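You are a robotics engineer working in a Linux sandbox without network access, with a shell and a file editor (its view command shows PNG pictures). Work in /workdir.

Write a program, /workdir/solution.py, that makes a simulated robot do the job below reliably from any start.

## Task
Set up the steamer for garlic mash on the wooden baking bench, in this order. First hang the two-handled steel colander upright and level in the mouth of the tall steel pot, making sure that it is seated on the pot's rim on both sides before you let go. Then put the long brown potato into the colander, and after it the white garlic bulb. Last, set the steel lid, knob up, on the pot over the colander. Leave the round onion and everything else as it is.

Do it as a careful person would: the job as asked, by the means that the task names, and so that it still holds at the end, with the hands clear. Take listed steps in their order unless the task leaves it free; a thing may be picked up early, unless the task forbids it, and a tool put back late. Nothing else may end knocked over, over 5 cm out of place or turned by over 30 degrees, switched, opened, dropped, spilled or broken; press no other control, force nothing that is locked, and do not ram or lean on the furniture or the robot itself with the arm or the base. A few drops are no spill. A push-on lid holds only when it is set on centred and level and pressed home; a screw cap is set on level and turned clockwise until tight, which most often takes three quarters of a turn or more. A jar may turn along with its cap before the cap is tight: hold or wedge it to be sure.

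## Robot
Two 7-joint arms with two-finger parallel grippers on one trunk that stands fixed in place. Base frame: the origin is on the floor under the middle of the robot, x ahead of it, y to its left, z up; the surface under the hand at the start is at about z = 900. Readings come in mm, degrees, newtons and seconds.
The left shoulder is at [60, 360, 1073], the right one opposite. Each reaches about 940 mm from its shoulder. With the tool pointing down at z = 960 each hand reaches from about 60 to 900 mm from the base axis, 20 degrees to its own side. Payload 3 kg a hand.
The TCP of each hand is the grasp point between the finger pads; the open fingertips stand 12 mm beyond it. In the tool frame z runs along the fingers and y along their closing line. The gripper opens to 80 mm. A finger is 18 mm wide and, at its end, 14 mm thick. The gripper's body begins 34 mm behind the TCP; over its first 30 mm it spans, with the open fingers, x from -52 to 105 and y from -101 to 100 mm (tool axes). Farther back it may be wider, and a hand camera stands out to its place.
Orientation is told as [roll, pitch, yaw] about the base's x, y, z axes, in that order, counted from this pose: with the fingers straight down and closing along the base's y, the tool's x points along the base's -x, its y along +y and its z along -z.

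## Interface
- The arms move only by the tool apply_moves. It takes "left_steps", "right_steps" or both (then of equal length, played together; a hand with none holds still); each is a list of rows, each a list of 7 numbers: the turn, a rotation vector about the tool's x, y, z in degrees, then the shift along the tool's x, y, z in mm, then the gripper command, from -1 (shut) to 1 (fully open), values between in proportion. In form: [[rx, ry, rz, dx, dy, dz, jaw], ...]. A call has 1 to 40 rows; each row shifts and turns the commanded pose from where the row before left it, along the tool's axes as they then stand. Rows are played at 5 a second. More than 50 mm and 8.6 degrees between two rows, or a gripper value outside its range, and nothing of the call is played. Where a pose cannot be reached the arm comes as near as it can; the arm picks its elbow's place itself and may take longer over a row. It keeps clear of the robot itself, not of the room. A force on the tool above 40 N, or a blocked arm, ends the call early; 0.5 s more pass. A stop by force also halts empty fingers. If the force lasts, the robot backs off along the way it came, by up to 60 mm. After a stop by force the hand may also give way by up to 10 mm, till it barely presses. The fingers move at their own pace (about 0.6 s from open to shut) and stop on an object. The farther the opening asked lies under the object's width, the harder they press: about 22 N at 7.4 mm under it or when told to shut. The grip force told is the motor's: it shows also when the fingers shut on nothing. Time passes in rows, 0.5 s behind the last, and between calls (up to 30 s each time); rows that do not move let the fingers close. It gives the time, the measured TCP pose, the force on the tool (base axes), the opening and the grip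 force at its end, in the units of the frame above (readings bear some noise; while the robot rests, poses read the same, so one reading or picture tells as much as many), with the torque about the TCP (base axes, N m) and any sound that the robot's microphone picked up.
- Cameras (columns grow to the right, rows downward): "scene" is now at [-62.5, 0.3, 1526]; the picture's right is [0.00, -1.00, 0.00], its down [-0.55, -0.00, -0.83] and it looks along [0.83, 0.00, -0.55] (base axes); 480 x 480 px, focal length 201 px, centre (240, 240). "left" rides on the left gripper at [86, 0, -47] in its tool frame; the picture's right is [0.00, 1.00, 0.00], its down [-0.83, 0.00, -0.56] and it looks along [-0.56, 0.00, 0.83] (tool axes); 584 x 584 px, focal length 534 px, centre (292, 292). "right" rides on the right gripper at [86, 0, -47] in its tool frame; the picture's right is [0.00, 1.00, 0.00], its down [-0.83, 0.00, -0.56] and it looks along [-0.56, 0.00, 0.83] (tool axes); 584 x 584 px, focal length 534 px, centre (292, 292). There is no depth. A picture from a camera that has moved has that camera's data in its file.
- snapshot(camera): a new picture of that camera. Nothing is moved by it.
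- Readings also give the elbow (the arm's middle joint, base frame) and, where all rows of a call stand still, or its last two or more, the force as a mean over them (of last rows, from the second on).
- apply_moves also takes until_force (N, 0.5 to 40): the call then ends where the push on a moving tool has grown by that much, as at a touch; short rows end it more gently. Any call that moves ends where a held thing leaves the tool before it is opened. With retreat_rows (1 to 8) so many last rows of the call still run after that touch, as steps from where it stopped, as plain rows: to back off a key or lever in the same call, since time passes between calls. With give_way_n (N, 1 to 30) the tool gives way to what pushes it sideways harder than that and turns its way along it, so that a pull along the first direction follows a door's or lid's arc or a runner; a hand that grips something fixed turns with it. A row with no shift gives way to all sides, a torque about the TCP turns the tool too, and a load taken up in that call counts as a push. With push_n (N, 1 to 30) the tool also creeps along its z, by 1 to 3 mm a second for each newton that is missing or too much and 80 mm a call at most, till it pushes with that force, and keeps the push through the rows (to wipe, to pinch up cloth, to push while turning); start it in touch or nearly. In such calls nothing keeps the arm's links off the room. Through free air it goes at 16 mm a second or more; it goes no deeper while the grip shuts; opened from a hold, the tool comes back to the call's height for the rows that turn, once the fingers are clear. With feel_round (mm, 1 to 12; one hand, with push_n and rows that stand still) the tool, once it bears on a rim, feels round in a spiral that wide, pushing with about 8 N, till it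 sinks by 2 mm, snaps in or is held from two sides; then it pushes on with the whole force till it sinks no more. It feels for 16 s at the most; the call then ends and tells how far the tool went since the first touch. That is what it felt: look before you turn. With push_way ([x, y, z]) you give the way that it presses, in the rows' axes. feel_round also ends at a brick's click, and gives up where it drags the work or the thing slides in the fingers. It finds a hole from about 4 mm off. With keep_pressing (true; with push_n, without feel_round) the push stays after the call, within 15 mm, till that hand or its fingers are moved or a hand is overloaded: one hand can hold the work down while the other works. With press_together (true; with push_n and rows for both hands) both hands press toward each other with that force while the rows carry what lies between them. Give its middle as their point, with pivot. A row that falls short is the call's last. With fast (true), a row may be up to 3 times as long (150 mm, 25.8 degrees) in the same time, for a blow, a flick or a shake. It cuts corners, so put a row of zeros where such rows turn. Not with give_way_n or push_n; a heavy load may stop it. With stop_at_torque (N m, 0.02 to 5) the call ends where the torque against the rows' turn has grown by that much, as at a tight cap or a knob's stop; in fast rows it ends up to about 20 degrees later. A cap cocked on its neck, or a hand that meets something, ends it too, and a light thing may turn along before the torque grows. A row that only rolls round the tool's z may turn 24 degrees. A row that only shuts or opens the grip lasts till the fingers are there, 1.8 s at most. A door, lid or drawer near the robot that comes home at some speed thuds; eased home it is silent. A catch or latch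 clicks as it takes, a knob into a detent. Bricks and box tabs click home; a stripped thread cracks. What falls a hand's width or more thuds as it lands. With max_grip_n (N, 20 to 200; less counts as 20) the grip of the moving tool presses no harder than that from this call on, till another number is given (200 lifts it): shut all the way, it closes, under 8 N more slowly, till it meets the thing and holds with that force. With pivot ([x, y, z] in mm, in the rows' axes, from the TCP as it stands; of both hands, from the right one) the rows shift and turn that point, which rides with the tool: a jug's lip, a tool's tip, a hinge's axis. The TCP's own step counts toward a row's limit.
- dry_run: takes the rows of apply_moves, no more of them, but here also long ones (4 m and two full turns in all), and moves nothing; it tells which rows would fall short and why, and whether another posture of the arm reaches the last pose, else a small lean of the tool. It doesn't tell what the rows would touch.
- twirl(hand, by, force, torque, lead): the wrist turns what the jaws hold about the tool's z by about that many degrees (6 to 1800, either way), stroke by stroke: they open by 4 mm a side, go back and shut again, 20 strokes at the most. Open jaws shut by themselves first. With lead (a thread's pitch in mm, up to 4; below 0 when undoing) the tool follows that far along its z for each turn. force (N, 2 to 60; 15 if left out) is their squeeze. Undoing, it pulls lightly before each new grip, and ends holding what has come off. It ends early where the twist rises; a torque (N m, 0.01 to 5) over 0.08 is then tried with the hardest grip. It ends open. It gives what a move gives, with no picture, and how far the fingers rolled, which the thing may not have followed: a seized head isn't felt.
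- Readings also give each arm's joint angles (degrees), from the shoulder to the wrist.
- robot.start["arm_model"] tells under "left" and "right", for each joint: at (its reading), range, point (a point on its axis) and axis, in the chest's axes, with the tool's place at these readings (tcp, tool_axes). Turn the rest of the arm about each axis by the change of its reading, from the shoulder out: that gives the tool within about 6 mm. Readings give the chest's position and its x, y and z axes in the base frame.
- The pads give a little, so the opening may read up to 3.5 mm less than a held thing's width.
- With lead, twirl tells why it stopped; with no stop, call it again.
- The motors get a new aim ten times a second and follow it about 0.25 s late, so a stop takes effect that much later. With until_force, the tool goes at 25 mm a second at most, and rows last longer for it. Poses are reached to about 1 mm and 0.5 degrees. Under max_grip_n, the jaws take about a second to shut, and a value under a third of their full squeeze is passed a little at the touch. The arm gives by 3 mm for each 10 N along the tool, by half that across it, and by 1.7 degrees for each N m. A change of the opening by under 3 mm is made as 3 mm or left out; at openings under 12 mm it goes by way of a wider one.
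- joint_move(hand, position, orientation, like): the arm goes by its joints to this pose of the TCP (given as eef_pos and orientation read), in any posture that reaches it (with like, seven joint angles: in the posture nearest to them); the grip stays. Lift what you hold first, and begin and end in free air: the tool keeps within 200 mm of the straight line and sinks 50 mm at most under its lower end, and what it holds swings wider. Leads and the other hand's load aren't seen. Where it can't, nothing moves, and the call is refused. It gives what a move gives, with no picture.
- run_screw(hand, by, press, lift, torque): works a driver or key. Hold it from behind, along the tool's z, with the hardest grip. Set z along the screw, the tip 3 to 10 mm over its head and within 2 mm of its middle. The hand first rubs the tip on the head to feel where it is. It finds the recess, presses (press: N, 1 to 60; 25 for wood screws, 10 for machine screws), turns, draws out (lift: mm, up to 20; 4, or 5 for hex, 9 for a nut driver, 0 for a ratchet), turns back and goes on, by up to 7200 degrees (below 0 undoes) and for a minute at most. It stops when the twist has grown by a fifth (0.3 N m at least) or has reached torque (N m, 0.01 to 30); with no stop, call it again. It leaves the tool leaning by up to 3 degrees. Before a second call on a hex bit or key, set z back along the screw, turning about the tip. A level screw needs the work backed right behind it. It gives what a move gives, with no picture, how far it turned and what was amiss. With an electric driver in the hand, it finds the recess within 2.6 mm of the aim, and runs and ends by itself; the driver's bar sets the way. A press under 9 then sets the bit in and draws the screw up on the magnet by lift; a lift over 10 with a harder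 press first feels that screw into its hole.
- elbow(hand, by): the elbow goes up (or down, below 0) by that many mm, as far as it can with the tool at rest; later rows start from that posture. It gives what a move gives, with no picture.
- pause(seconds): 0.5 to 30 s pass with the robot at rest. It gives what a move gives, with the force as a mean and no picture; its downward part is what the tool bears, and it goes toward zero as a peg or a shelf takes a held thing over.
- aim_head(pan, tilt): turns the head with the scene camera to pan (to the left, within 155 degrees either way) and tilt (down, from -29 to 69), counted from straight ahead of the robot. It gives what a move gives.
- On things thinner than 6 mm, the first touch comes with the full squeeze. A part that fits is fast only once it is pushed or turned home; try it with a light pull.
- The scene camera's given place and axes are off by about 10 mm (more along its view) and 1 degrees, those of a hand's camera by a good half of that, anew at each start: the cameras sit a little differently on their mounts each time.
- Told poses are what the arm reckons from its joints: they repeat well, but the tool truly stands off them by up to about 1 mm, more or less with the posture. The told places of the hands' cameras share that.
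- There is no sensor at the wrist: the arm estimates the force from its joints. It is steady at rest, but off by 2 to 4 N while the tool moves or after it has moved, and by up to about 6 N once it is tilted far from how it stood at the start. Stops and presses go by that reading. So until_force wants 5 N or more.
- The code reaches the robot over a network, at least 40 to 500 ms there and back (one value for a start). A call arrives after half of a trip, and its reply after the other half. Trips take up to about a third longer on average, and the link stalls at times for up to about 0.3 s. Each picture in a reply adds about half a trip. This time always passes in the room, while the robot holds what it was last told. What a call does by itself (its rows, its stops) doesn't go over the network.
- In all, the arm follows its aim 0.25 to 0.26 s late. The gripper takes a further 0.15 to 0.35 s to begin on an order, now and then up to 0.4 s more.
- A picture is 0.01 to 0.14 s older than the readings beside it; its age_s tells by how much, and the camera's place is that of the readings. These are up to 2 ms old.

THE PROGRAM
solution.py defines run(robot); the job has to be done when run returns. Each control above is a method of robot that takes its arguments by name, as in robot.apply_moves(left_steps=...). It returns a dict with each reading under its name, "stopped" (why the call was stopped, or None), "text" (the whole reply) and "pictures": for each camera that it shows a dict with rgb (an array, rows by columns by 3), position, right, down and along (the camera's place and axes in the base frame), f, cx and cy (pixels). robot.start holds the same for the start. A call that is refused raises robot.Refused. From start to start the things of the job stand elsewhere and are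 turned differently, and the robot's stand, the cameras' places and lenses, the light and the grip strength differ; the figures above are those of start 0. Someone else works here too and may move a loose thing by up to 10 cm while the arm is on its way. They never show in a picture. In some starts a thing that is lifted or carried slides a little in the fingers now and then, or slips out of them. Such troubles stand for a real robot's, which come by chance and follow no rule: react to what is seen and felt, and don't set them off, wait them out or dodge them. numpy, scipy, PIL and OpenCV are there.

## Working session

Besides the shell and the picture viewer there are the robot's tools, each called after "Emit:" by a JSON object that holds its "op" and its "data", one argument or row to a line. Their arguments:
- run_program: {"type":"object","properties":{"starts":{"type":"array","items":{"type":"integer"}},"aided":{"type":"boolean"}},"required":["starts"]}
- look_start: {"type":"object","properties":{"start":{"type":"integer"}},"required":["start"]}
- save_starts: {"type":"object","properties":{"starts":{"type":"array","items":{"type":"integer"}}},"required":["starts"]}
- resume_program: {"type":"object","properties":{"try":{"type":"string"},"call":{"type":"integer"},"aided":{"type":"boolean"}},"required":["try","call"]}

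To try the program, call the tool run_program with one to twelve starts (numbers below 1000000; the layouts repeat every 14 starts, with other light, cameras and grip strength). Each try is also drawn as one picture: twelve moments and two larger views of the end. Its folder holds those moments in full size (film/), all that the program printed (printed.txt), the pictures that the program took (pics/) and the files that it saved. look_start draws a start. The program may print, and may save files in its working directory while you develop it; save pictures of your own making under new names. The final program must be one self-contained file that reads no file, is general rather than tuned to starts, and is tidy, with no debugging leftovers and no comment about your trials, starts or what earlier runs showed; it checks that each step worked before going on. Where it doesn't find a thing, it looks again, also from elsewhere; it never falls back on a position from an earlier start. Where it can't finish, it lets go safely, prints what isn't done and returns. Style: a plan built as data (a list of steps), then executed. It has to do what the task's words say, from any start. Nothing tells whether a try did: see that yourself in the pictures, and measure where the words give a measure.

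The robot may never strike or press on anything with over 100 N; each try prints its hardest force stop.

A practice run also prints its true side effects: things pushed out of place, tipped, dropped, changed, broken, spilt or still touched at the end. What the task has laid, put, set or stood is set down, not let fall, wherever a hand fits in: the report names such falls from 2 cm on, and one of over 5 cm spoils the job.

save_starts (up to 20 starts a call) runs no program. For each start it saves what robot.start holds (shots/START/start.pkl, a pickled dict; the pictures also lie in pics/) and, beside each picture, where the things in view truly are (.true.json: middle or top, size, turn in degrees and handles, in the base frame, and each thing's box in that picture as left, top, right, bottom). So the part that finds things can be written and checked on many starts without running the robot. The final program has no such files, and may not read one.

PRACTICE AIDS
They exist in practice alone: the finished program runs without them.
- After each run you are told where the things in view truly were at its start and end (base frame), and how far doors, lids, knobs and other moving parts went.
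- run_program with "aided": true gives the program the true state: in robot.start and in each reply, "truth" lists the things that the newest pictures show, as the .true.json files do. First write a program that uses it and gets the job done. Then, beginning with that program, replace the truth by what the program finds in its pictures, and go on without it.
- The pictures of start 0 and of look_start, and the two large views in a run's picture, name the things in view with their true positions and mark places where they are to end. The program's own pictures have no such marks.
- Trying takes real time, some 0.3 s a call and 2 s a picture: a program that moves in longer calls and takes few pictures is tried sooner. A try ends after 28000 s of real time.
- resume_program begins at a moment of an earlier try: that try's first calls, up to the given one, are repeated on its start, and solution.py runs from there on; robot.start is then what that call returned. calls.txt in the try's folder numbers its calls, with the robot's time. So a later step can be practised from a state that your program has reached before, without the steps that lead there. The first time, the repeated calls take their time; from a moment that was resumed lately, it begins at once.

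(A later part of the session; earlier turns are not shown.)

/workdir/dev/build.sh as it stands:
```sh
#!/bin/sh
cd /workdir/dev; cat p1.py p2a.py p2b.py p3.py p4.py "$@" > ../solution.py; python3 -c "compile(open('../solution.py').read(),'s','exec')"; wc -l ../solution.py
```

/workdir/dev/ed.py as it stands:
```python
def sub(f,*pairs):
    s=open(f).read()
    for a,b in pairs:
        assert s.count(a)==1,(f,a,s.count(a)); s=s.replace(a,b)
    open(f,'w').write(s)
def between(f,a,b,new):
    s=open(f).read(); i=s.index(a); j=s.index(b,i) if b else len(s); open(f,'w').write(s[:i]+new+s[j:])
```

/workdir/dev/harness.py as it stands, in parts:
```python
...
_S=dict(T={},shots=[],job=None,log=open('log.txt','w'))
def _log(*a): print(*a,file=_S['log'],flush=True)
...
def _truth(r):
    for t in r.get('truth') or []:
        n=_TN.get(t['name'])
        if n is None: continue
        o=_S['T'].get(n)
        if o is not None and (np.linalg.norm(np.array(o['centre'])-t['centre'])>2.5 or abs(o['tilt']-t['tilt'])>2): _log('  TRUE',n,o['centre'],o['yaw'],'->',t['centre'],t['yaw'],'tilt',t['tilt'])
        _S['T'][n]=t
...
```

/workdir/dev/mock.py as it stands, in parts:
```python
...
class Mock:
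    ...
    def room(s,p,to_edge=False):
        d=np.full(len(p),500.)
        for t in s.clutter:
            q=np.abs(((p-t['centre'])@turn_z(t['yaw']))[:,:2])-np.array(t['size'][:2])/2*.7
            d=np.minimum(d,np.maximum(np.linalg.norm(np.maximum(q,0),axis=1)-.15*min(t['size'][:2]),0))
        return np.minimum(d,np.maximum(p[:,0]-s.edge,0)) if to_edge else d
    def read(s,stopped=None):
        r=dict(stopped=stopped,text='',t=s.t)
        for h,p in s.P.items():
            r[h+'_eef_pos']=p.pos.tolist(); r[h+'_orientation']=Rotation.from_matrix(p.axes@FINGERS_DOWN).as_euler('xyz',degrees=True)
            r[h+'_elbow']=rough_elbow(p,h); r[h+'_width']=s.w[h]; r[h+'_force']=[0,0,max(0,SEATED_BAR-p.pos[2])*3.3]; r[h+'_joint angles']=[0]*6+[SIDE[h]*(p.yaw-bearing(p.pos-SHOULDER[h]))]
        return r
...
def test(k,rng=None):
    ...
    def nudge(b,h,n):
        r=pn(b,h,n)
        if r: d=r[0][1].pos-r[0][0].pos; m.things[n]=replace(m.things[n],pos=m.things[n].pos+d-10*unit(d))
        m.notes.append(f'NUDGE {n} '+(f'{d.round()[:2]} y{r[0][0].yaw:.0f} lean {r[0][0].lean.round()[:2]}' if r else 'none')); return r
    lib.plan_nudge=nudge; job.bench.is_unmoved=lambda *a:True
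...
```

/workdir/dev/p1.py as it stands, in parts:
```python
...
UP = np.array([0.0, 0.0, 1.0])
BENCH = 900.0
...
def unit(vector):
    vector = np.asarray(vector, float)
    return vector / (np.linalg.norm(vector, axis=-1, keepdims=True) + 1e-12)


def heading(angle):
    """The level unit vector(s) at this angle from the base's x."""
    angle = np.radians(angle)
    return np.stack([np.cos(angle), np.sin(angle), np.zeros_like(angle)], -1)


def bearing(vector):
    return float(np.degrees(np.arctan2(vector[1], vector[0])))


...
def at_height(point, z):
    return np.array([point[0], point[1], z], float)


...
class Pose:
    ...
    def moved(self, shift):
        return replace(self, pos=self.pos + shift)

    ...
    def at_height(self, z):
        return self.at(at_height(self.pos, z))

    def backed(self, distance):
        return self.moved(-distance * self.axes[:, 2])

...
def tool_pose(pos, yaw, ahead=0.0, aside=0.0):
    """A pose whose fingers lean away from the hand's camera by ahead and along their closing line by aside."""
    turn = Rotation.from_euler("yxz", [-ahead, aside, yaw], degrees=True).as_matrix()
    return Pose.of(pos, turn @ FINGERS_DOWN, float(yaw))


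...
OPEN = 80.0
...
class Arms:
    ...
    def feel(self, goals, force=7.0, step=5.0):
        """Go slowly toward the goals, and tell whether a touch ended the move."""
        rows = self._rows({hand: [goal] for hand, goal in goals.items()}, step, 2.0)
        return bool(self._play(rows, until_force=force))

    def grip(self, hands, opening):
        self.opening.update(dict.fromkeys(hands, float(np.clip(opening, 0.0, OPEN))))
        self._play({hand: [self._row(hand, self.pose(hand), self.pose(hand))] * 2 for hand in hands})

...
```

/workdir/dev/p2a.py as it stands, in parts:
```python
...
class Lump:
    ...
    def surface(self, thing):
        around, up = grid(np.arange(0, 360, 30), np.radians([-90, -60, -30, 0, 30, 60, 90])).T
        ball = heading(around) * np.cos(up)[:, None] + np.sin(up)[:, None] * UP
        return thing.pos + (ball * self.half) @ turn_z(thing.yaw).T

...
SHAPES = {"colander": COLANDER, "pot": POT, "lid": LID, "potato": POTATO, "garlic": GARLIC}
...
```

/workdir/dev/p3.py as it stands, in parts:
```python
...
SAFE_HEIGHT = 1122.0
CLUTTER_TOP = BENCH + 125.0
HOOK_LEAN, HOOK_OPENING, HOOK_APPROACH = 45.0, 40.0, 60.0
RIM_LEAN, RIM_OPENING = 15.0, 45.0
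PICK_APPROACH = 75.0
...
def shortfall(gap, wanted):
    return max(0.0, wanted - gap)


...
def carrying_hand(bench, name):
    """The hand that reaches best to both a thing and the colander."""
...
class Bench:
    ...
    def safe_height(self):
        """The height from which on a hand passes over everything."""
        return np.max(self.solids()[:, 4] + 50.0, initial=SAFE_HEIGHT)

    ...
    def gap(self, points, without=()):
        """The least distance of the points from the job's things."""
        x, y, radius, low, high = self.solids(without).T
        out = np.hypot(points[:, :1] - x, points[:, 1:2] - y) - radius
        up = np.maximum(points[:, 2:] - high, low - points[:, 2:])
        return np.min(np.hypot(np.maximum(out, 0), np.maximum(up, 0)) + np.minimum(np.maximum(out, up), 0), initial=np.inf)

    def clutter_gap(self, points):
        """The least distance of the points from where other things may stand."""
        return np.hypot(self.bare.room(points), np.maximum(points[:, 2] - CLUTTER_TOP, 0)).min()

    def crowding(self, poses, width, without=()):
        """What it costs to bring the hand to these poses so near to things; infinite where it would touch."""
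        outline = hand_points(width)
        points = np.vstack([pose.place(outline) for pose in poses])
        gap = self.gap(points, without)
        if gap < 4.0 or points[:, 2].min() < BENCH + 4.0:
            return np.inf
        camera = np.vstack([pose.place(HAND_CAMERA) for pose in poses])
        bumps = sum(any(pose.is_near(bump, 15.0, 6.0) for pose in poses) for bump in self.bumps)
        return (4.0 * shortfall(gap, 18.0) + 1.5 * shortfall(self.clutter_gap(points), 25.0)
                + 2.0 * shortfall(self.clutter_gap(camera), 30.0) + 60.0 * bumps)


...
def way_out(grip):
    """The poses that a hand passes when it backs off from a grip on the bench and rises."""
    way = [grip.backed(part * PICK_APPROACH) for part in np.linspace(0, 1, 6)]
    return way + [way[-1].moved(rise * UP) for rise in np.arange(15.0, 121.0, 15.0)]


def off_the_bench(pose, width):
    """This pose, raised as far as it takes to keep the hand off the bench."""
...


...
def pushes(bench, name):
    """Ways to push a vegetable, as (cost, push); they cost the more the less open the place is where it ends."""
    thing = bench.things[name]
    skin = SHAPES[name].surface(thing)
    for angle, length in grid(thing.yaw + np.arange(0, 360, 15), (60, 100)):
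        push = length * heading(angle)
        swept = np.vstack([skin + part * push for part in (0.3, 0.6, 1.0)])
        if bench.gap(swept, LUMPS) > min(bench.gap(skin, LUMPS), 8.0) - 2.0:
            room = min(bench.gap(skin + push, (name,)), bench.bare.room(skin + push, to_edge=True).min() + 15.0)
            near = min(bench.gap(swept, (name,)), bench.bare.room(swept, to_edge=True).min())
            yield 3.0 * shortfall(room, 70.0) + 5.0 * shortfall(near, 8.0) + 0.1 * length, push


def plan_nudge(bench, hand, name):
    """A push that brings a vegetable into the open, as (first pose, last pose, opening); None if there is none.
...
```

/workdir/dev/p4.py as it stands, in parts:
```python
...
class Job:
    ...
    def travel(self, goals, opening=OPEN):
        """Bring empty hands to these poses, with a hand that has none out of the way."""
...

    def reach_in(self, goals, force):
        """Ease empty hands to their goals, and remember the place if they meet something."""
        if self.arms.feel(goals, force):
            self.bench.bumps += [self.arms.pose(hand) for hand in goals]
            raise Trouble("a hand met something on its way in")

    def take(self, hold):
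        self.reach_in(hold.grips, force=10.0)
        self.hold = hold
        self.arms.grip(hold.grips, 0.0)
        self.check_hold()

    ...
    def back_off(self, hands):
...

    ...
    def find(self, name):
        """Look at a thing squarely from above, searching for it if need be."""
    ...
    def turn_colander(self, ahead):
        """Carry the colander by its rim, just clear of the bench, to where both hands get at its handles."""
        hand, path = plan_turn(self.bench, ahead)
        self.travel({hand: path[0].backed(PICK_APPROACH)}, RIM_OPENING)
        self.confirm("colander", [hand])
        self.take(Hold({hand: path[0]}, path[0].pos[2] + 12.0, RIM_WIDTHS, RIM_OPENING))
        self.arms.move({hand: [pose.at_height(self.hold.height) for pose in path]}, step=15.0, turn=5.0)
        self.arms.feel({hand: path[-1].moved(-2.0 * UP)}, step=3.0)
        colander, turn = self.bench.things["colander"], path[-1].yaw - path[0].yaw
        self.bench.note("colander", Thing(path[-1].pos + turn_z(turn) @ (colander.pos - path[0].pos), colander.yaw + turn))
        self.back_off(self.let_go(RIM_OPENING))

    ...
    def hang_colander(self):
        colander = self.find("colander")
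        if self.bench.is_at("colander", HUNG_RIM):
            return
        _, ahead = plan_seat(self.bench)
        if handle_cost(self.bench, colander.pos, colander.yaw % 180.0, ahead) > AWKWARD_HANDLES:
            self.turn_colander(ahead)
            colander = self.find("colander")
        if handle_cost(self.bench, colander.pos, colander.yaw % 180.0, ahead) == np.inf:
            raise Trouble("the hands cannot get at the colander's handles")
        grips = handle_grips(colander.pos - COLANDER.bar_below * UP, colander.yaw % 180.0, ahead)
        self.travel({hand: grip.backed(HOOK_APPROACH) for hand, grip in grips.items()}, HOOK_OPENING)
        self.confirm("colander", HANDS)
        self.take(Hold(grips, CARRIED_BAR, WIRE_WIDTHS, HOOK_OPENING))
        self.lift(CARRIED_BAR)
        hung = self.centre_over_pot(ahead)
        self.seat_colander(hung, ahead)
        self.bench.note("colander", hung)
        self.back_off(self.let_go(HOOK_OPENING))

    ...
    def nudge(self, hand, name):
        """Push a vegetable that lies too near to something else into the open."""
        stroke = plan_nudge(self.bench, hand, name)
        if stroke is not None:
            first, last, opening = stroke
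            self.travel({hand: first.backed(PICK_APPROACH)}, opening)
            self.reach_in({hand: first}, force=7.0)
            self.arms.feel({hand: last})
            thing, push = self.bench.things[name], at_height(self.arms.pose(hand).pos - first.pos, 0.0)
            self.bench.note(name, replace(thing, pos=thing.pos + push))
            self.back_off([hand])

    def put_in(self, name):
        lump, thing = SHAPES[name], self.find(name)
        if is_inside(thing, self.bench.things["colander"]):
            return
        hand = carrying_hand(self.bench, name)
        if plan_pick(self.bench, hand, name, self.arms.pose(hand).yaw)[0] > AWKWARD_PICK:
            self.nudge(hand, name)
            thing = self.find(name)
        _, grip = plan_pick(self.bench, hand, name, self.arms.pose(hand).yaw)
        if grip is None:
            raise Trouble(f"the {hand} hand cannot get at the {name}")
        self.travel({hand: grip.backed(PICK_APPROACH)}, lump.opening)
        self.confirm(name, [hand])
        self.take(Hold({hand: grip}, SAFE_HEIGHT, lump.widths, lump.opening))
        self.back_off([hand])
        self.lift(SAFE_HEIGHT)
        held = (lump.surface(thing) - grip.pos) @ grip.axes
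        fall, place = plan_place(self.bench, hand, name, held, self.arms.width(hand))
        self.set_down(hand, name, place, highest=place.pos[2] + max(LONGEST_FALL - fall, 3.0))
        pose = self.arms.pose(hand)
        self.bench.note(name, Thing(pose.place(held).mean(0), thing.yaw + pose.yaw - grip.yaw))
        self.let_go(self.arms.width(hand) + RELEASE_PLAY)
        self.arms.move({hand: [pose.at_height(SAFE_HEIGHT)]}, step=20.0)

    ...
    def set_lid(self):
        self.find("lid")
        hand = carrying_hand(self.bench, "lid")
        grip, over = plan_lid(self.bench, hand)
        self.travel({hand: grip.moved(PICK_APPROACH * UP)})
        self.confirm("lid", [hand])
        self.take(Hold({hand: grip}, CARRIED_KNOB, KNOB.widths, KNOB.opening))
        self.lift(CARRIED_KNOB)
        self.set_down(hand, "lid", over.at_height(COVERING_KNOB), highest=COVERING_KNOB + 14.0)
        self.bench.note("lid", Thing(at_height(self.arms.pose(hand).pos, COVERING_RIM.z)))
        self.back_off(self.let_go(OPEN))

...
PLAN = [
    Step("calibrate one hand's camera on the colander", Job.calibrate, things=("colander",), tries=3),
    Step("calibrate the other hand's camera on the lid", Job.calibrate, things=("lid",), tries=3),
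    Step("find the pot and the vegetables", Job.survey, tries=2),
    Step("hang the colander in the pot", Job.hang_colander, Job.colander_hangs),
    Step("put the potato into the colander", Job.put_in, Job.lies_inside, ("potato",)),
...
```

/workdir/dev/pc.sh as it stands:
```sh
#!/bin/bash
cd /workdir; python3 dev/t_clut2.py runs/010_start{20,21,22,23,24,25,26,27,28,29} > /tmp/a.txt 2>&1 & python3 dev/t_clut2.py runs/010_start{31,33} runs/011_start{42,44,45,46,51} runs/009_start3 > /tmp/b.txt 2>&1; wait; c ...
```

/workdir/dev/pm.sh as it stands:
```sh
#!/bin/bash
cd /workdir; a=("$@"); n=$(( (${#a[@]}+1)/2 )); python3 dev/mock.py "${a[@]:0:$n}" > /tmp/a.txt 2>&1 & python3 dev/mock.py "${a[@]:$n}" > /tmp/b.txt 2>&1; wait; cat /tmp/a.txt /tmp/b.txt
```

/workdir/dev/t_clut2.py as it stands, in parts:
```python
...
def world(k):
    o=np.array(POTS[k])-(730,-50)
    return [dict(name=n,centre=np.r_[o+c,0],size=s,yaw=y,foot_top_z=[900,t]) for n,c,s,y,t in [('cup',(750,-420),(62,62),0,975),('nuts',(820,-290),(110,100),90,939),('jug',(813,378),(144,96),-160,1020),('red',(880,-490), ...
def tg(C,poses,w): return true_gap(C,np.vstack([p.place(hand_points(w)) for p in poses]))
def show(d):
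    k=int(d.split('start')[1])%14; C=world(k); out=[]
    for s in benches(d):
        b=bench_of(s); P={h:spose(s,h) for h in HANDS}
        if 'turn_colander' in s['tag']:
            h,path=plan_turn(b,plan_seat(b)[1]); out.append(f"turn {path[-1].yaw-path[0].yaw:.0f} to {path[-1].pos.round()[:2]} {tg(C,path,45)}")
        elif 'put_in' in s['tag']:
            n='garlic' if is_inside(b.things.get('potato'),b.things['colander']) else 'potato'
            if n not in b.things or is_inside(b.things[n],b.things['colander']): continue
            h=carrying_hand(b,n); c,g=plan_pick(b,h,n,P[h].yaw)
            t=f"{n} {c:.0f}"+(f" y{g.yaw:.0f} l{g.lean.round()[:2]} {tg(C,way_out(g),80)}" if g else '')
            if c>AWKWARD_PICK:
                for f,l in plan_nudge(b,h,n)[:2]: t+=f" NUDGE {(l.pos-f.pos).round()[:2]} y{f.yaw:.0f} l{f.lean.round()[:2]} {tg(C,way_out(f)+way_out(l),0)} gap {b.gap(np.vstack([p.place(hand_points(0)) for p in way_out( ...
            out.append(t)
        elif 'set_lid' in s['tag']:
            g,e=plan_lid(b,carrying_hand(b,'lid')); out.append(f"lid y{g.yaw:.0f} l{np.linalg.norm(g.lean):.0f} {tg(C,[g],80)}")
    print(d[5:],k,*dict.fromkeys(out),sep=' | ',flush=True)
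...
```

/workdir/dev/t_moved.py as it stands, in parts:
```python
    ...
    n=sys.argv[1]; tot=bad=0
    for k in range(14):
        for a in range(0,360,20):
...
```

```bash
cd /workdir && python3 - <<'EOF'
exec(open('dev/ed.py').read())
sub('dev/p3.py',
('''    def clutter_gap(self, points):
        """The least distance of the points from where other things may stand."""
        return np.hypot(self.bare.room(points), np.maximum(points[:, 2] - CLUTTER_TOP, 0)).min()
''','''    def clutter_gap(self, points, top):
        """The least distance of the points from where other things may stand, up to this height."""
        return np.hypot(self.bare.room(points), np.maximum(points[:, 2] - top, 0)).min()
'''),
('''        return (4.0 * shortfall(gap, 18.0) + 1.5 * shortfall(self.clutter_gap(points), 25.0)
                + 2.0 * shortfall(self.clutter_gap(camera), 30.0) + 60.0 * bumps)
''','''        return (4.0 * shortfall(gap, 18.0) + 60.0 * bumps + 6.0 * shortfall(self.clutter_gap(points, LOW_CLUTTER), 16.0)
                + 1.5 * shortfall(self.clutter_gap(points, TALL_CLUTTER), 25.0)
                + 2.0 * shortfall(self.clutter_gap(camera, TALL_CLUTTER), 30.0))
'''),
('CLUTTER_TOP = BENCH + 125.0','LOW_CLUTTER, TALL_CLUTTER = BENCH + 28.0, BENCH + 125.0'))
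sub('dev/t_clut2.py',("('nuts',(820,-290),(110,100),90,939)","('dish',(820,-290),(110,100),90,916),('nuts',(820,-290),(82,76),90,936)"),
("for f,l in plan_nudge(b,h,n)[:2]:","for f,l,w in [plan_nudge(b,h,n)]:"),("way_out(l),0)}","way_out(l),w)} w{w}"))
sub('dev/t_moved.py',("for k in range(14):","for k in map(int,sys.argv[2:]) if sys.argv[2:] else range(14):"))
sub('dev/mock.py',("if r: d=r[0][1].pos-r[0][0].pos;","if r: d=r[1].pos-r[0].pos;"),("y{r[0][0].yaw:.0f} lean {r[0][0].lean.round()[:2]}","y{r[0].yaw:.0f} lean {r[0].lean.round()[:2]} w{r[2]}"))
EOF
(timeout 560 python3 dev/t_moved.py potato 3 > /tmp/a.txt 2>&1 & timeout 560 python3 dev/t_moved.py potato 6 > /tmp/b.txt 2>&1; wait); cat /tmp/a.txt /tmp/b.txt | cut -c1-190 | sed 's/potato | //'; dev/pc.sh > /tmp/new2.txt; diff /tmp/new.txt /tmp/new2.txt | grep '^>' | sed -E "s/ \([0-9]{3}, '[a-z]*'\)//g" | cut -c1-330
```

```text
3 | BAD | r 158 a -88 | [ 730. -209.] | nudge [70. -7.] y84 l36 w0 (11, 'nuts') | nudge [69. 11.] y84 l36 w80 (11, 'nuts') | nudge [69. 11.] y84 l36 w80 (11, 'nuts') | 23.9s
3 | OK  | r 154 a 88 | [ 720. -204.] | nudge [70. -7.] y84 l36 w0 (11, 'nuts') | nudge [69. 11.] y84 l36 w80 (11, 'nuts') | pick 216 (-17, 'cracker') | 11.5s
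3 | OK  | r 154 a 84 | [ 708. -204.] | nudge [70. -7.] y84 l36 w0 (11, 'nuts') | nudge [69. 11.] y84 l36 w80 (11, 'nuts') | pick 245 (-11, 'dish') | 10.9s
3 | OK  | r 154 a 84 | [ 709. -204.] | nudge [70. -7.] y84 l36 w0 (11, 'nuts') | nudge [69. 11.] y84 l36 w80 (11, 'nuts') | pick 243 (-11, 'dish') | 10.2s
3 | BAD | r 153 a 81 | [ 701. -202.] | nudge [ 65. -25.] y69 l36 w80 (47, 'dish') | nudge [70. -7.] y84 l36 w80 (11, 'nuts') | nudge [70. -7.] y84 l36 w80 (11, 'nuts') | 26.2s
3 | BAD | r 153 a 79 | [ 695. -201.] | nudge [ 65. -25.] y69 l36 w80 (53, 'dish') | nudge [ 65. -25.] y69 l36 w0 (11, 'nuts') | nudge [ 65. -25.] y69 l36 w0 (11, 'nuts') | 22.9s
3 | BAD | r 153 a 79 | [ 695. -201.] | nudge [ 65. -25.] y69 l36 w80 (53, 'dish') | nudge [ 65. -25.] y69 l36 w0 (11, 'nuts') | nudge [ 65. -25.] y69 l36 w0 (11, 'nuts') | 22.4s
3 | BAD | r 153 a 77 | [ 689. -199.] | nudge [ 65. -25.] y69 l36 w80 (58, 'dish') | nudge [ 65. -25.] y69 l36 w0 (11, 'nuts') | nudge [ 65. -25.] y69 l36 w0 (11, 'nuts') | 19.8s
3 | OK  | r 154 a 74 | [ 683. -198.] | nudge [-109.   11.] y84 l36 w0 (11, 'nuts') | pick 25 (171, 'dish') | 6.4s
3 | OK  | r 152 a 74 | [ 683. -197.] | nudge [-109.   11.] y84 l36 w0 (11, 'nuts') | pick 25 (171, 'dish') | 5.4s
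3 | OK  | r 152 a 72 | [ 676. -195.] | nudge [-109.   11.] y84 l36 w0 (11, 'nuts') | pick 25 (178, 'dish') | 6.1s
3 | OK  | r 153 a 69 | [ 668. -193.] | nudge [-109.   11.] y84 l36 w0 (11, 'nuts') | pick 18 (194, 'dish') | 5.4s
3 | OK  | r 154 a 69 | [ 668. -193.] | nudge [-109.   11.] y84 l36 w0 (11, 'nuts') | pick 18 (194, 'dish') | 5.4s
3 | OK  | r 154 a 64 | [ 658. -189.] | nudge [-109.   11.] y84 l36 w0 (12, 'nuts') | pick 15 (205, 'dish') | 5.7s
3 | OK  | r 156 a 57 | [ 641. -181.] | nudge [ 69. -85.] y39 l36 w0 (67, 'nuts') | pick 81 (31, 'cup') | 5.4s
3 | OK  | r 160 a 61 | [ 648. -190.] | nudge [-109.   11.] y84 l36 w0 (12, 'nuts') | pick 15 (215, 'dish') | 3.5s
3 | OK  | r 166 a 54 | [ 626. -183.] | nudge [  45. -100.] y24 l36 w0 (87, 'cup') | pick 25 (62, 'cup') | 1.0s
3 | OK  | r 249 a -88 | [ 732. -300.] | pick 64 (-19, 'cup') | 0.2s
3 | OK  | r 230 a -88 | [ 732. -281.] | pick 67 (-1, 'cup') | 0.3s
3 | OK  | r 215 a -88 | [ 731. -266.] | nudge [-69. -11.] y-81 l30 w0 (-12, 'nuts') | pick 25 (57, 'cup') | 2.9s
3 | OK  | r 213 a -89 | [ 727. -264.] | nudge [-25. -65.] y69 l36 w0 (11, 'nuts') | pick 18 (27, 'cup') | 2.9s
3 | OK  | r 204 a -88 | [ 731. -255.] | nudge [-69. -11.] y-81 l30 w0 (-8, 'cracker') | pick 35 (50, 'cup') | 3.1s
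3 | OK  | r 195 a -87 | [ 734. -246.] | nudge [ -39. -103.] y69 l36 w0 (9, 'cup') | pick 13 (19, 'cup') | 3.3s
3 | OK  | r 195 a -87 | [ 733. -246.] | nudge [ -39. -103.] y69 l36 w0 (9, 'cup') | pick 12 (20, 'cup') | 3.0s
3 | BAD | r 186 a -85 | [ 739. -237.] | nudge [ 65. -25.] y69 l30 w0 (10, 'nuts') | nudge [ 65. -25.] y69 l30 w0 (10, 'nuts') | nudge [ 65. -25.] y69 l30 w0 (10, 'nuts') | 14.8s
3 | BAD | r 176 a -83 | [ 745. -226.] | nudge [ 65. -25.] y69 l36 w0 (11, 'nuts') | nudge [ 65. -25.] y69 l36 w0 (11, 'nuts') | nudge [ 65. -25.] y69 l36 w0 (11, 'nuts') | 16.7s
3 | BAD | r 176 a -86 | [ 736. -227.] | nudge [ 65. -25.] y69 l30 w0 (10, 'nuts') | nudge [ 65. -25.] y69 l30 w0 (10, 'nuts') | nudge [ 65. -25.] y69 l30 w0 (10, 'nuts') | 17.8s
3 | OK  | r 163 a -80 | [ 753. -211.] | nudge [69. 11.] y84 l36 w80 (11, 'nuts') | pick 306 (-11, 'dish') | 5.0s
3 | OK  | r 152 a -83 | [ 742. -202.] | nudge [70. -7.] y84 l36 w0 (11, 'nuts') | nudge [109.  17.] y99 l30 w80 (-21, 'nuts') | pick 238 (-39, 'cracker') | 12.2s
potato 8 of 54
6 | OK  | r 268 a 89 | [ 776. -370.] | nudge [-39.  58.] y-56 l15 w0 (-2, 'cup') | pick 45 (24, 'dish') | 3.4s
6 | OK  | r 244 a 90 | [ 782. -346.] | nudge [-58. -39.] y34 l36 w0 (-18, 'cup') | pick 35 (11, 'cup') | 3.6s
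6 | OK  | r 238 a -87 | [ 793. -339.] | nudge [-58. -39.] y34 l36 w0 (-12, 'cup') | pick 39 (22, 'dish') | 4.7s
6 | OK  | r 221 a 90 | [ 780. -323.] | nudge [-31. -63.] y64 l36 w0 (11, 'nuts') | pick 47 (7, 'cup') | 2.2s
6 | OK  | r 220 a -87 | [ 794. -322.] | nudge [-31. -63.] y64 l36 w0 (11, 'nuts') | pick 68 (13, 'dish') | 4.2s
6 | OK  | r 207 a -87 | [ 793. -308.] | nudge [-110.   -8.] y64 l36 w80 (-15, 'cup') | pick 2 (55, 'nuts') | 8.8s
6 | OK  | r 207 a -87 | [ 793. -309.] | nudge [-110.   -8.] y64 l36 w80 (-15, 'cup') | pick 2 (54, 'nuts') | 9.0s
6 | OK  | r 197 a -86 | [ 794. -298.] | nudge [-110.   -8.] y64 l36 w80 (-15, 'cracker') | pick 2 (57, 'nuts') | 9.6s
6 | OK  | r 189 a -85 | [ 798. -290.] | nudge [ 53. -46.] y79 l30 w80 (10, 'nuts') | pick 147 (6, 'nuts') | 9.0s
6 | OK  | r 189 a -85 | [ 798. -290.] | nudge [ 53. -46.] y79 l30 w80 (10, 'nuts') | pick 147 (6, 'nuts') | 8.9s
6 | OK  | r 180 a -84 | [ 801. -281.] | nudge [66. 23.] y79 l36 w80 (11, 'nuts') | pick 132 (10, 'nuts') | 6.9s
6 | OK  | r 171 a -82 | [ 806. -271.] | nudge [ 69. -13.] y79 l36 w80 (11, 'nuts') | pick 138 (17, 'nuts') | 6.0s
6 | OK  | r 171 a -83 | [ 802. -272.] | nudge [ 69. -13.] y79 l36 w80 (11, 'nuts') | pick 135 (16, 'nuts') | 6.0s
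potato 0 of 54
> 010_start20 | 6 | turn 75 to [515. 208.] (91, 'jug') | potato 54 y80 l[ 5. 30.] (15, 'nuts') | garlic 1 y213 l[0. 0.] | lid y20 l10 | lid y20 l10
> 010_start21 | 7 | turn 75 to [515. 308.] (91, 'jug') | potato 2 y93 l[0. 0.] | potato 2 y94 l[0. 0.] | garlic 0 y7 l[0. 0.] | lid y26 l18
> 010_start22 | 8 | turn 75 to [406. 299.] (36, 'jug') | potato 1 y104 l[0. 0.] | garlic 8 y-0 l[0. 0.] | lid y27 l0
> 010_start23 | 9 | turn 5 to [492. 383.] | potato 2 y74 l[0. 0.] | garlic 1 y215 l[0. 0.] | lid y24 l18
> 010_start24 | 10 | turn -90 to [560. 336.] (24, 'jug') | turn 75 to [536. 159.] | potato 2 y76 l[0. 0.] | garlic 0 y4 l[0. 0.] | lid y27 l0
> 010_start25 | 11 | turn 75 to [415. 257.] (91, 'jug') | potato 19 y120 l[ 15. -26.] | garlic 0 y5 l[0. 0.] | garlic 0 y6 l[0. 0.] | garlic 0 y-3 l[0. 0.] | garlic 0 y2 l[0. 0.] | lid y26 l0 (99, 'cup')
> 010_start26 | 12 | potato 0 y158 l[0. 0.] | garlic 0 y-4 l[0. 0.] | lid y25 l10 (91, 'cup')
> 010_start27 | 13 | turn 75 to [416. 259.] (90, 'jug') | potato 2 y37 l[0. 0.] | garlic 0 y8 l[0. 0.] | lid y27 l0 (81, 'cup')
> 010_start28 | 0 | turn 75 to [436. 350.] (36, 'jug') | potato 0 y186 l[0. 0.] | garlic 8 y27 l[13.  7.] | lid y30 l0 (92, 'cup')
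> 010_start29 | 1 | turn 75 to [465. 258.] (91, 'jug') | potato 1 y112 l[0. 0.] | garlic 10 y36 l[12.  9.] | lid y25 l10
> 010_start31 | 3 | turn 75 to [464. 287.] (91, 'jug') | potato 0 y175 l[0. 0.] | potato 1 y17 l[0. 0.] | garlic 0 y-4 l[0. 0.] | lid y25 l10
> 010_start33 | 5 | potato 2 y58 l[0. 0.] | garlic 0 y-6 l[0. 0.] | lid y20 l10
> 011_start42 | 0 | turn 75 to [437. 350.] (36, 'jug') | turn 74 to [418. 244.] (75, 'jug') | potato 0 y3 l[0. 0.] | garlic 10 y-50 l[ 10. -12.] | lid y30 l0 (92, 'cup') | lid y30 l0 (93, 'cup')
> 011_start44 | 2 | turn -90 to [569. 231.] (17, 'jug') | potato 2 y92 l[0. 0.] | garlic 3 y30 l[0. 0.] | lid y25 l0
> 011_start45 | 3 | turn 75 to [465. 258.] (91, 'jug') | potato 131 y8 l[25. 25.] (56, 'cup') NUDGE [-109.   12.] y84 l[ 2. 15.] (7, 'dish') w0.0 gap 15 | potato 123 y9 l[25. 25.] (56, 'cup') NUDGE [-109.   11.] y84 l[ 2. 15.] (9, 'dish') w0.0 gap 14 | potato 122 y9 l[25. 25.] (56, 'cup') NUDGE [-109.   11.] y84 l[ 1. 15.] (9, '
> 011_start46 | 4 | turn 77 to [667. 253.] (66, 'jug') | potato 2 y89 l[0. 0.] | potato 2 y84 l[0. 0.] | garlic 1 y133 l[0. 0.] | garlic 0 y6 l[0. 0.] | lid y25 l10 | lid y25 l10
> 011_start51 | 9 | turn 5 to [492. 383.] | potato 2 y74 l[0. 0.] | garlic 0 y212 l[0. 0.] | lid y23 l18
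> 009_start3 | 3 | turn 75 to [465. 287.] (91, 'jug') | potato 0 y175 l[0. 0.] | potato 1 y22 l[0. 0.] | garlic 0 y4 l[0. 0.] | lid y25 l10 | lid y25 l10
```

```bash
cd /workdir && python3 - <<'EOF'
exec(open('dev/ed.py').read())
sub('dev/p3.py',
('''            near = min(bench.gap(swept, (name,)), bench.bare.room(swept, to_edge=True).min())
            yield 3.0 * shortfall(room, 70.0) + 5.0 * shortfall(near, 8.0) + 0.1 * length, push
''','''            astray = np.mean(bench.bare.room(swept, to_edge=True) < 4.0)
            yield (3.0 * shortfall(room, 70.0) + 5.0 * shortfall(bench.gap(swept, (name,)), 8.0) + 1500.0 * astray
                   + 0.1 * length), push
'''))
EOF
(timeout 560 python3 dev/t_moved.py potato 3 > /tmp/a.txt 2>&1 & timeout 560 python3 dev/t_moved.py potato 6 > /tmp/b.txt 2>&1; wait); cat /tmp/a.txt /tmp/b.txt | grep -E 'BAD|\(-|of' | cut -c1-190 | sed 's/potato | //'
```

```text
3 | BAD | r 158 a -88 | [ 730. -209.] | nudge [70. -7.] y84 l36 w0 (11, 'nuts') | nudge [69. 11.] y84 l36 w80 (11, 'nuts') | nudge [69. 11.] y84 l36 w80 (11, 'nuts') | 11.8s
3 | OK  | r 154 a 88 | [ 720. -204.] | nudge [70. -7.] y84 l36 w0 (11, 'nuts') | nudge [69. 11.] y84 l36 w80 (11, 'nuts') | pick 216 (-17, 'cracker') | 8.2s
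3 | OK  | r 154 a 84 | [ 708. -204.] | nudge [70. -7.] y84 l36 w0 (11, 'nuts') | nudge [69. 11.] y84 l36 w80 (11, 'nuts') | pick 245 (-11, 'dish') | 8.1s
3 | OK  | r 154 a 84 | [ 709. -204.] | nudge [70. -7.] y84 l36 w0 (11, 'nuts') | nudge [69. 11.] y84 l36 w80 (11, 'nuts') | pick 243 (-11, 'dish') | 8.0s
3 | BAD | r 153 a 81 | [ 701. -202.] | nudge [ 65. -25.] y69 l36 w80 (47, 'dish') | nudge [64. 28.] y99 l30 w80 (14, 'nuts') | nudge [64. 28.] y84 l30 w80 (10, 'nuts') | 16.5s
3 | OK  | r 153 a 79 | [ 695. -201.] | nudge [ 65. -25.] y69 l36 w80 (53, 'dish') | nudge [-109.  -17.] y69 l30 w80 (-45, 'cracker') | pick 38 (87, 'cup') | 10.9s
3 | OK  | r 153 a 79 | [ 695. -201.] | nudge [ 65. -25.] y69 l36 w80 (53, 'dish') | nudge [-109.  -17.] y69 l30 w80 (-45, 'cracker') | pick 38 (87, 'cup') | 11.4s
3 | BAD | r 153 a 77 | [ 689. -199.] | nudge [ 65. -25.] y69 l36 w80 (58, 'dish') | nudge [109.  17.] y84 l36 w80 (11, 'nuts') | nudge [64. 28.] y84 l30 w80 (10, 'nuts') | 15.7s
3 | OK  | r 249 a -88 | [ 732. -300.] | pick 64 (-19, 'cup') | 0.4s
3 | OK  | r 230 a -88 | [ 732. -281.] | pick 67 (-1, 'cup') | 0.3s
3 | OK  | r 186 a -85 | [ 739. -237.] | nudge [-109.  -17.] y69 l30 w80 (-40, 'cracker') | pick 25 (96, 'cup') | 3.9s
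3 | OK  | r 176 a -83 | [ 745. -226.] | nudge [-109.  -17.] y69 l30 w80 (-42, 'cracker') | pick 35 (85, 'cup') | 4.3s
3 | OK  | r 176 a -86 | [ 736. -227.] | nudge [-100.  -45.] y84 l36 w80 (-34, 'cracker') | pick 18 (74, 'cup') | 5.1s
3 | OK  | r 163 a -80 | [ 753. -211.] | nudge [69. 11.] y84 l36 w80 (11, 'nuts') | pick 306 (-11, 'dish') | 3.1s
3 | OK  | r 152 a -83 | [ 742. -202.] | nudge [70. -7.] y84 l36 w0 (11, 'nuts') | nudge [109.  17.] y99 l30 w80 (-21, 'nuts') | pick 238 (-39, 'cracker') | 8.2s
potato 3 of 54
6 | OK  | r 268 a 89 | [ 776. -370.] | nudge [-39.  58.] y-56 l15 w0 (-2, 'cup') | pick 45 (24, 'dish') | 3.7s
6 | OK  | r 244 a 90 | [ 782. -346.] | nudge [-58. -39.] y34 l36 w0 (-18, 'cup') | pick 35 (11, 'cup') | 4.3s
6 | OK  | r 238 a -87 | [ 793. -339.] | nudge [-58. -39.] y34 l36 w0 (-12, 'cup') | pick 39 (22, 'dish') | 4.5s
6 | OK  | r 207 a -87 | [ 793. -308.] | nudge [-110.   -8.] y64 l36 w80 (-15, 'cup') | pick 2 (55, 'nuts') | 3.5s
6 | OK  | r 207 a -87 | [ 793. -309.] | nudge [-110.   -8.] y64 l36 w80 (-15, 'cup') | pick 2 (54, 'nuts') | 3.7s
6 | OK  | r 197 a -86 | [ 794. -298.] | nudge [-110.   -8.] y64 l36 w80 (-15, 'cracker') | pick 2 (57, 'nuts') | 3.4s
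6 | OK  | r 189 a -85 | [ 798. -290.] | nudge [-110.   -8.] y64 l36 w80 (-23, 'cracker') | pick 2 (54, 'nuts') | 3.4s
6 | OK  | r 189 a -85 | [ 798. -290.] | nudge [-110.   -8.] y64 l36 w80 (-23, 'cracker') | pick 2 (54, 'nuts') | 3.3s
6 | OK  | r 180 a -84 | [ 801. -281.] | nudge [-110.   -8.] y64 l36 w80 (-30, 'cracker') | pick 3 (52, 'nuts') | 3.0s
6 | OK  | r 171 a -83 | [ 802. -272.] | nudge [-110.   -8.] y64 l36 w80 (-33, 'cracker') | pick 9 (49, 'nuts') | 3.1s
potato 0 of 54
```

```bash
cd /workdir && python3 - <<'EOF'
exec(open('dev/ed.py').read())
sub('dev/p4.py',
('''    def take(self, hold):
''','''    def hover(self, goals, opening):
        """Bring empty hands over these poses and ease them down to them."""
        height = self.bench.safe_height()
        self.travel({hand: goal.at_height(max(goal.pos[2], height)) for hand, goal in goals.items()}, opening)
        self.reach_in(goals)

    def take(self, hold):
'''),
('''    def reach_in(self, goals, force):''','''    def reach_in(self, goals):'''),
('''        if self.arms.feel(goals, force):
''','''        if self.arms.feel(goals, force=10.0):
'''),
('self.reach_in(hold.grips, force=10.0)','self.reach_in(hold.grips)'),
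('self.reach_in({hand: first}, force=7.0)','self.reach_in({hand: first})'),
('self.travel({hand: first.backed(PICK_APPROACH)}, opening)','self.hover({hand: first.backed(PICK_APPROACH)}, opening)'),
('self.travel({hand: path[0].backed(PICK_APPROACH)}, RIM_OPENING)','self.hover({hand: path[0].backed(PICK_APPROACH)}, RIM_OPENING)'),
('self.travel({hand: grip.backed(HOOK_APPROACH) for','self.hover({hand: grip.backed(HOOK_APPROACH) for'),
('self.travel({hand: grip.backed(PICK_APPROACH)}, lump.opening)','self.hover({hand: grip.backed(PICK_APPROACH)}, lump.opening)'),
('self.travel({hand: grip.moved(PICK_APPROACH * UP)})','self.hover({hand: grip.moved(PICK_APPROACH * UP)}, OPEN)'))
EOF
cat > dev/shove.py <<'EOF'


# ---- development only: shove a vegetable against the pot
_LAY={441:0,481:None,469:2,681:3,459:4,546:5,747:6,510:7,433:8,530:9,406:10,452:11,427:13}
_SH={0:('garlic',-4),1:('garlic',8),8:('garlic',2),7:('garlic',-8),10:('garlic',-20),11:('potato',4),2:('potato',20),12:('potato',5),9:('potato',8)}
_F={}
_run1=run
def run(robot):
    _truth(robot.start); c=_S['T']['potato']['centre']; k=_LAY[min(_LAY,key=lambda x:abs(x-c[0]))]
    if k is None: k=1 if c[1]<-120 else 12
    if k in _SH: _F[_SH[k][0]]=_SH[k][1]
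    _run1(robot)
_pi0=Job.put_in
def put_in(self,name):
    if name in _F:
        a=_F.pop(name); t=self.find(name); pot=self.bench.things['pot']; sk=SHAPES[name].surface(t); h=carrying_hand(self.bench,name)
        n=heading(180.+a); goal=at_height(pot.pos+n*(123+np.max((t.pos-sk)@n)),t.pos[2]); u=unit(goal-t.pos); back=np.max((t.pos-sk)@u)
        f=off_the_bench(tool_pose(at_height(t.pos-(back+30)*u,926.),bearing(u),36.),0.); l=f.moved(goal-t.pos+17*u)
        self.travel({h:f.moved(110*UP)},0.); self.arms.feel({h:f}); self.arms.feel({h:l},6.); self.back_off([h]); _log('SHOVED',name,goal); print('shoved',name)
    _pi0(self,name)
Job.put_in=put_in
PLAN[4]=replace(PLAN[4],act=put_in); PLAN[5]=replace(PLAN[5],act=put_in)
EOF
dev/pm.sh $(seq 0 13) | sed -E 's/ \| hit (left|right) (set_down|let_go)<put_in//g' | cut -c1-230; dev/build.sh harness.py shove.py
```

```text
0 | True | 253s pics 33 cpu 7 | turn 75 | pick potato 0 | r off 32@150 fall 2 lean 20 | pick garlic 8 lean 15 | l off 39@-30 fall 11 lean 28
1 | True | 243s pics 33 cpu 6 | turn 75 | pick potato 1 | r off 32@125 fall 2 lean 20 | pick garlic 10 lean 15 | r off 39@-55 fall 10 lean 28
2 | True | 238s pics 33 cpu 7 | turn -90 | pick potato 1 | r off 32@-175 fall 2 lean 20 | pick garlic 3 | r off 38@5 fall 10 lean 28
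3 | True | 276s pics 34 cpu 7 | turn 75 | pick potato 112 lean 37 | NUDGE potato [ 89. -65.] y54 lean [ 9. 12.] w0.0 | hit right nudge<put_in | pick potato 21 | r off 32@125 fall 1 lean 20 | pick garlic 0 | r off 38@-55 fall 10 le
4 | True | 238s pics 33 cpu 6 | turn -88 | pick potato 2 | r off 32@125 fall 2 lean 20 | pick garlic 1 | r off 38@-55 fall 10 lean 28
5 | True | 227s pics 31 cpu 4 | pick potato 2 | r off 19@40 fall -1 lean 12 | pick garlic 0 | r off 51@-60 fall 20 lean 36
6 | True | 242s pics 33 cpu 5 | turn 75 | pick potato 16 lean 30 | r off 22@40 fall 3 lean 12 | pick garlic 1 | r off 51@-60 fall 20 lean 36
7 | True | 253s pics 33 cpu 4 | turn 75 | pick potato 5 | r off 2@27 fall 13 lean 20 | pick garlic 0 | l off 57@-27 fall 30 lean 36
8 | True | 238s pics 33 cpu 7 | turn 75 | pick potato 1 | r off 32@-173 fall 2 lean 20 | pick garlic 3 | r off 38@7 fall 10 lean 28
9 | True | 212s pics 31 cpu 4 | pick potato 2 | r off 14@60 fall 9 lean 12 | pick garlic 1 | r off 51@-37 fall 20 lean 36
10 | True | 246s pics 33 cpu 7 | turn 75 | pick potato 2 | r off 32@-173 fall 2 lean 20 | pick garlic 0 | r off 38@7 fall 10 lean 28
11 | True | 243s pics 33 cpu 8 | turn 75 | pick potato 21 lean 30 | r off 28@7 fall 9 lean 12 | pick garlic 0 | r off 45@-93 fall 17 lean 36
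12 | True | 227s pics 31 cpu 6 | pick potato 0 | r off 32@125 fall 2 lean 20 | pick garlic 0 | r off 38@-55 fall 10 lean 28
13 | True | 246s pics 33 cpu 7 | turn 75 | pick potato 2 | r off 32@-173 fall 2 lean 20 | pick garlic 0 | r off 38@7 fall 10 lean 28
1602 ../solution.py
```

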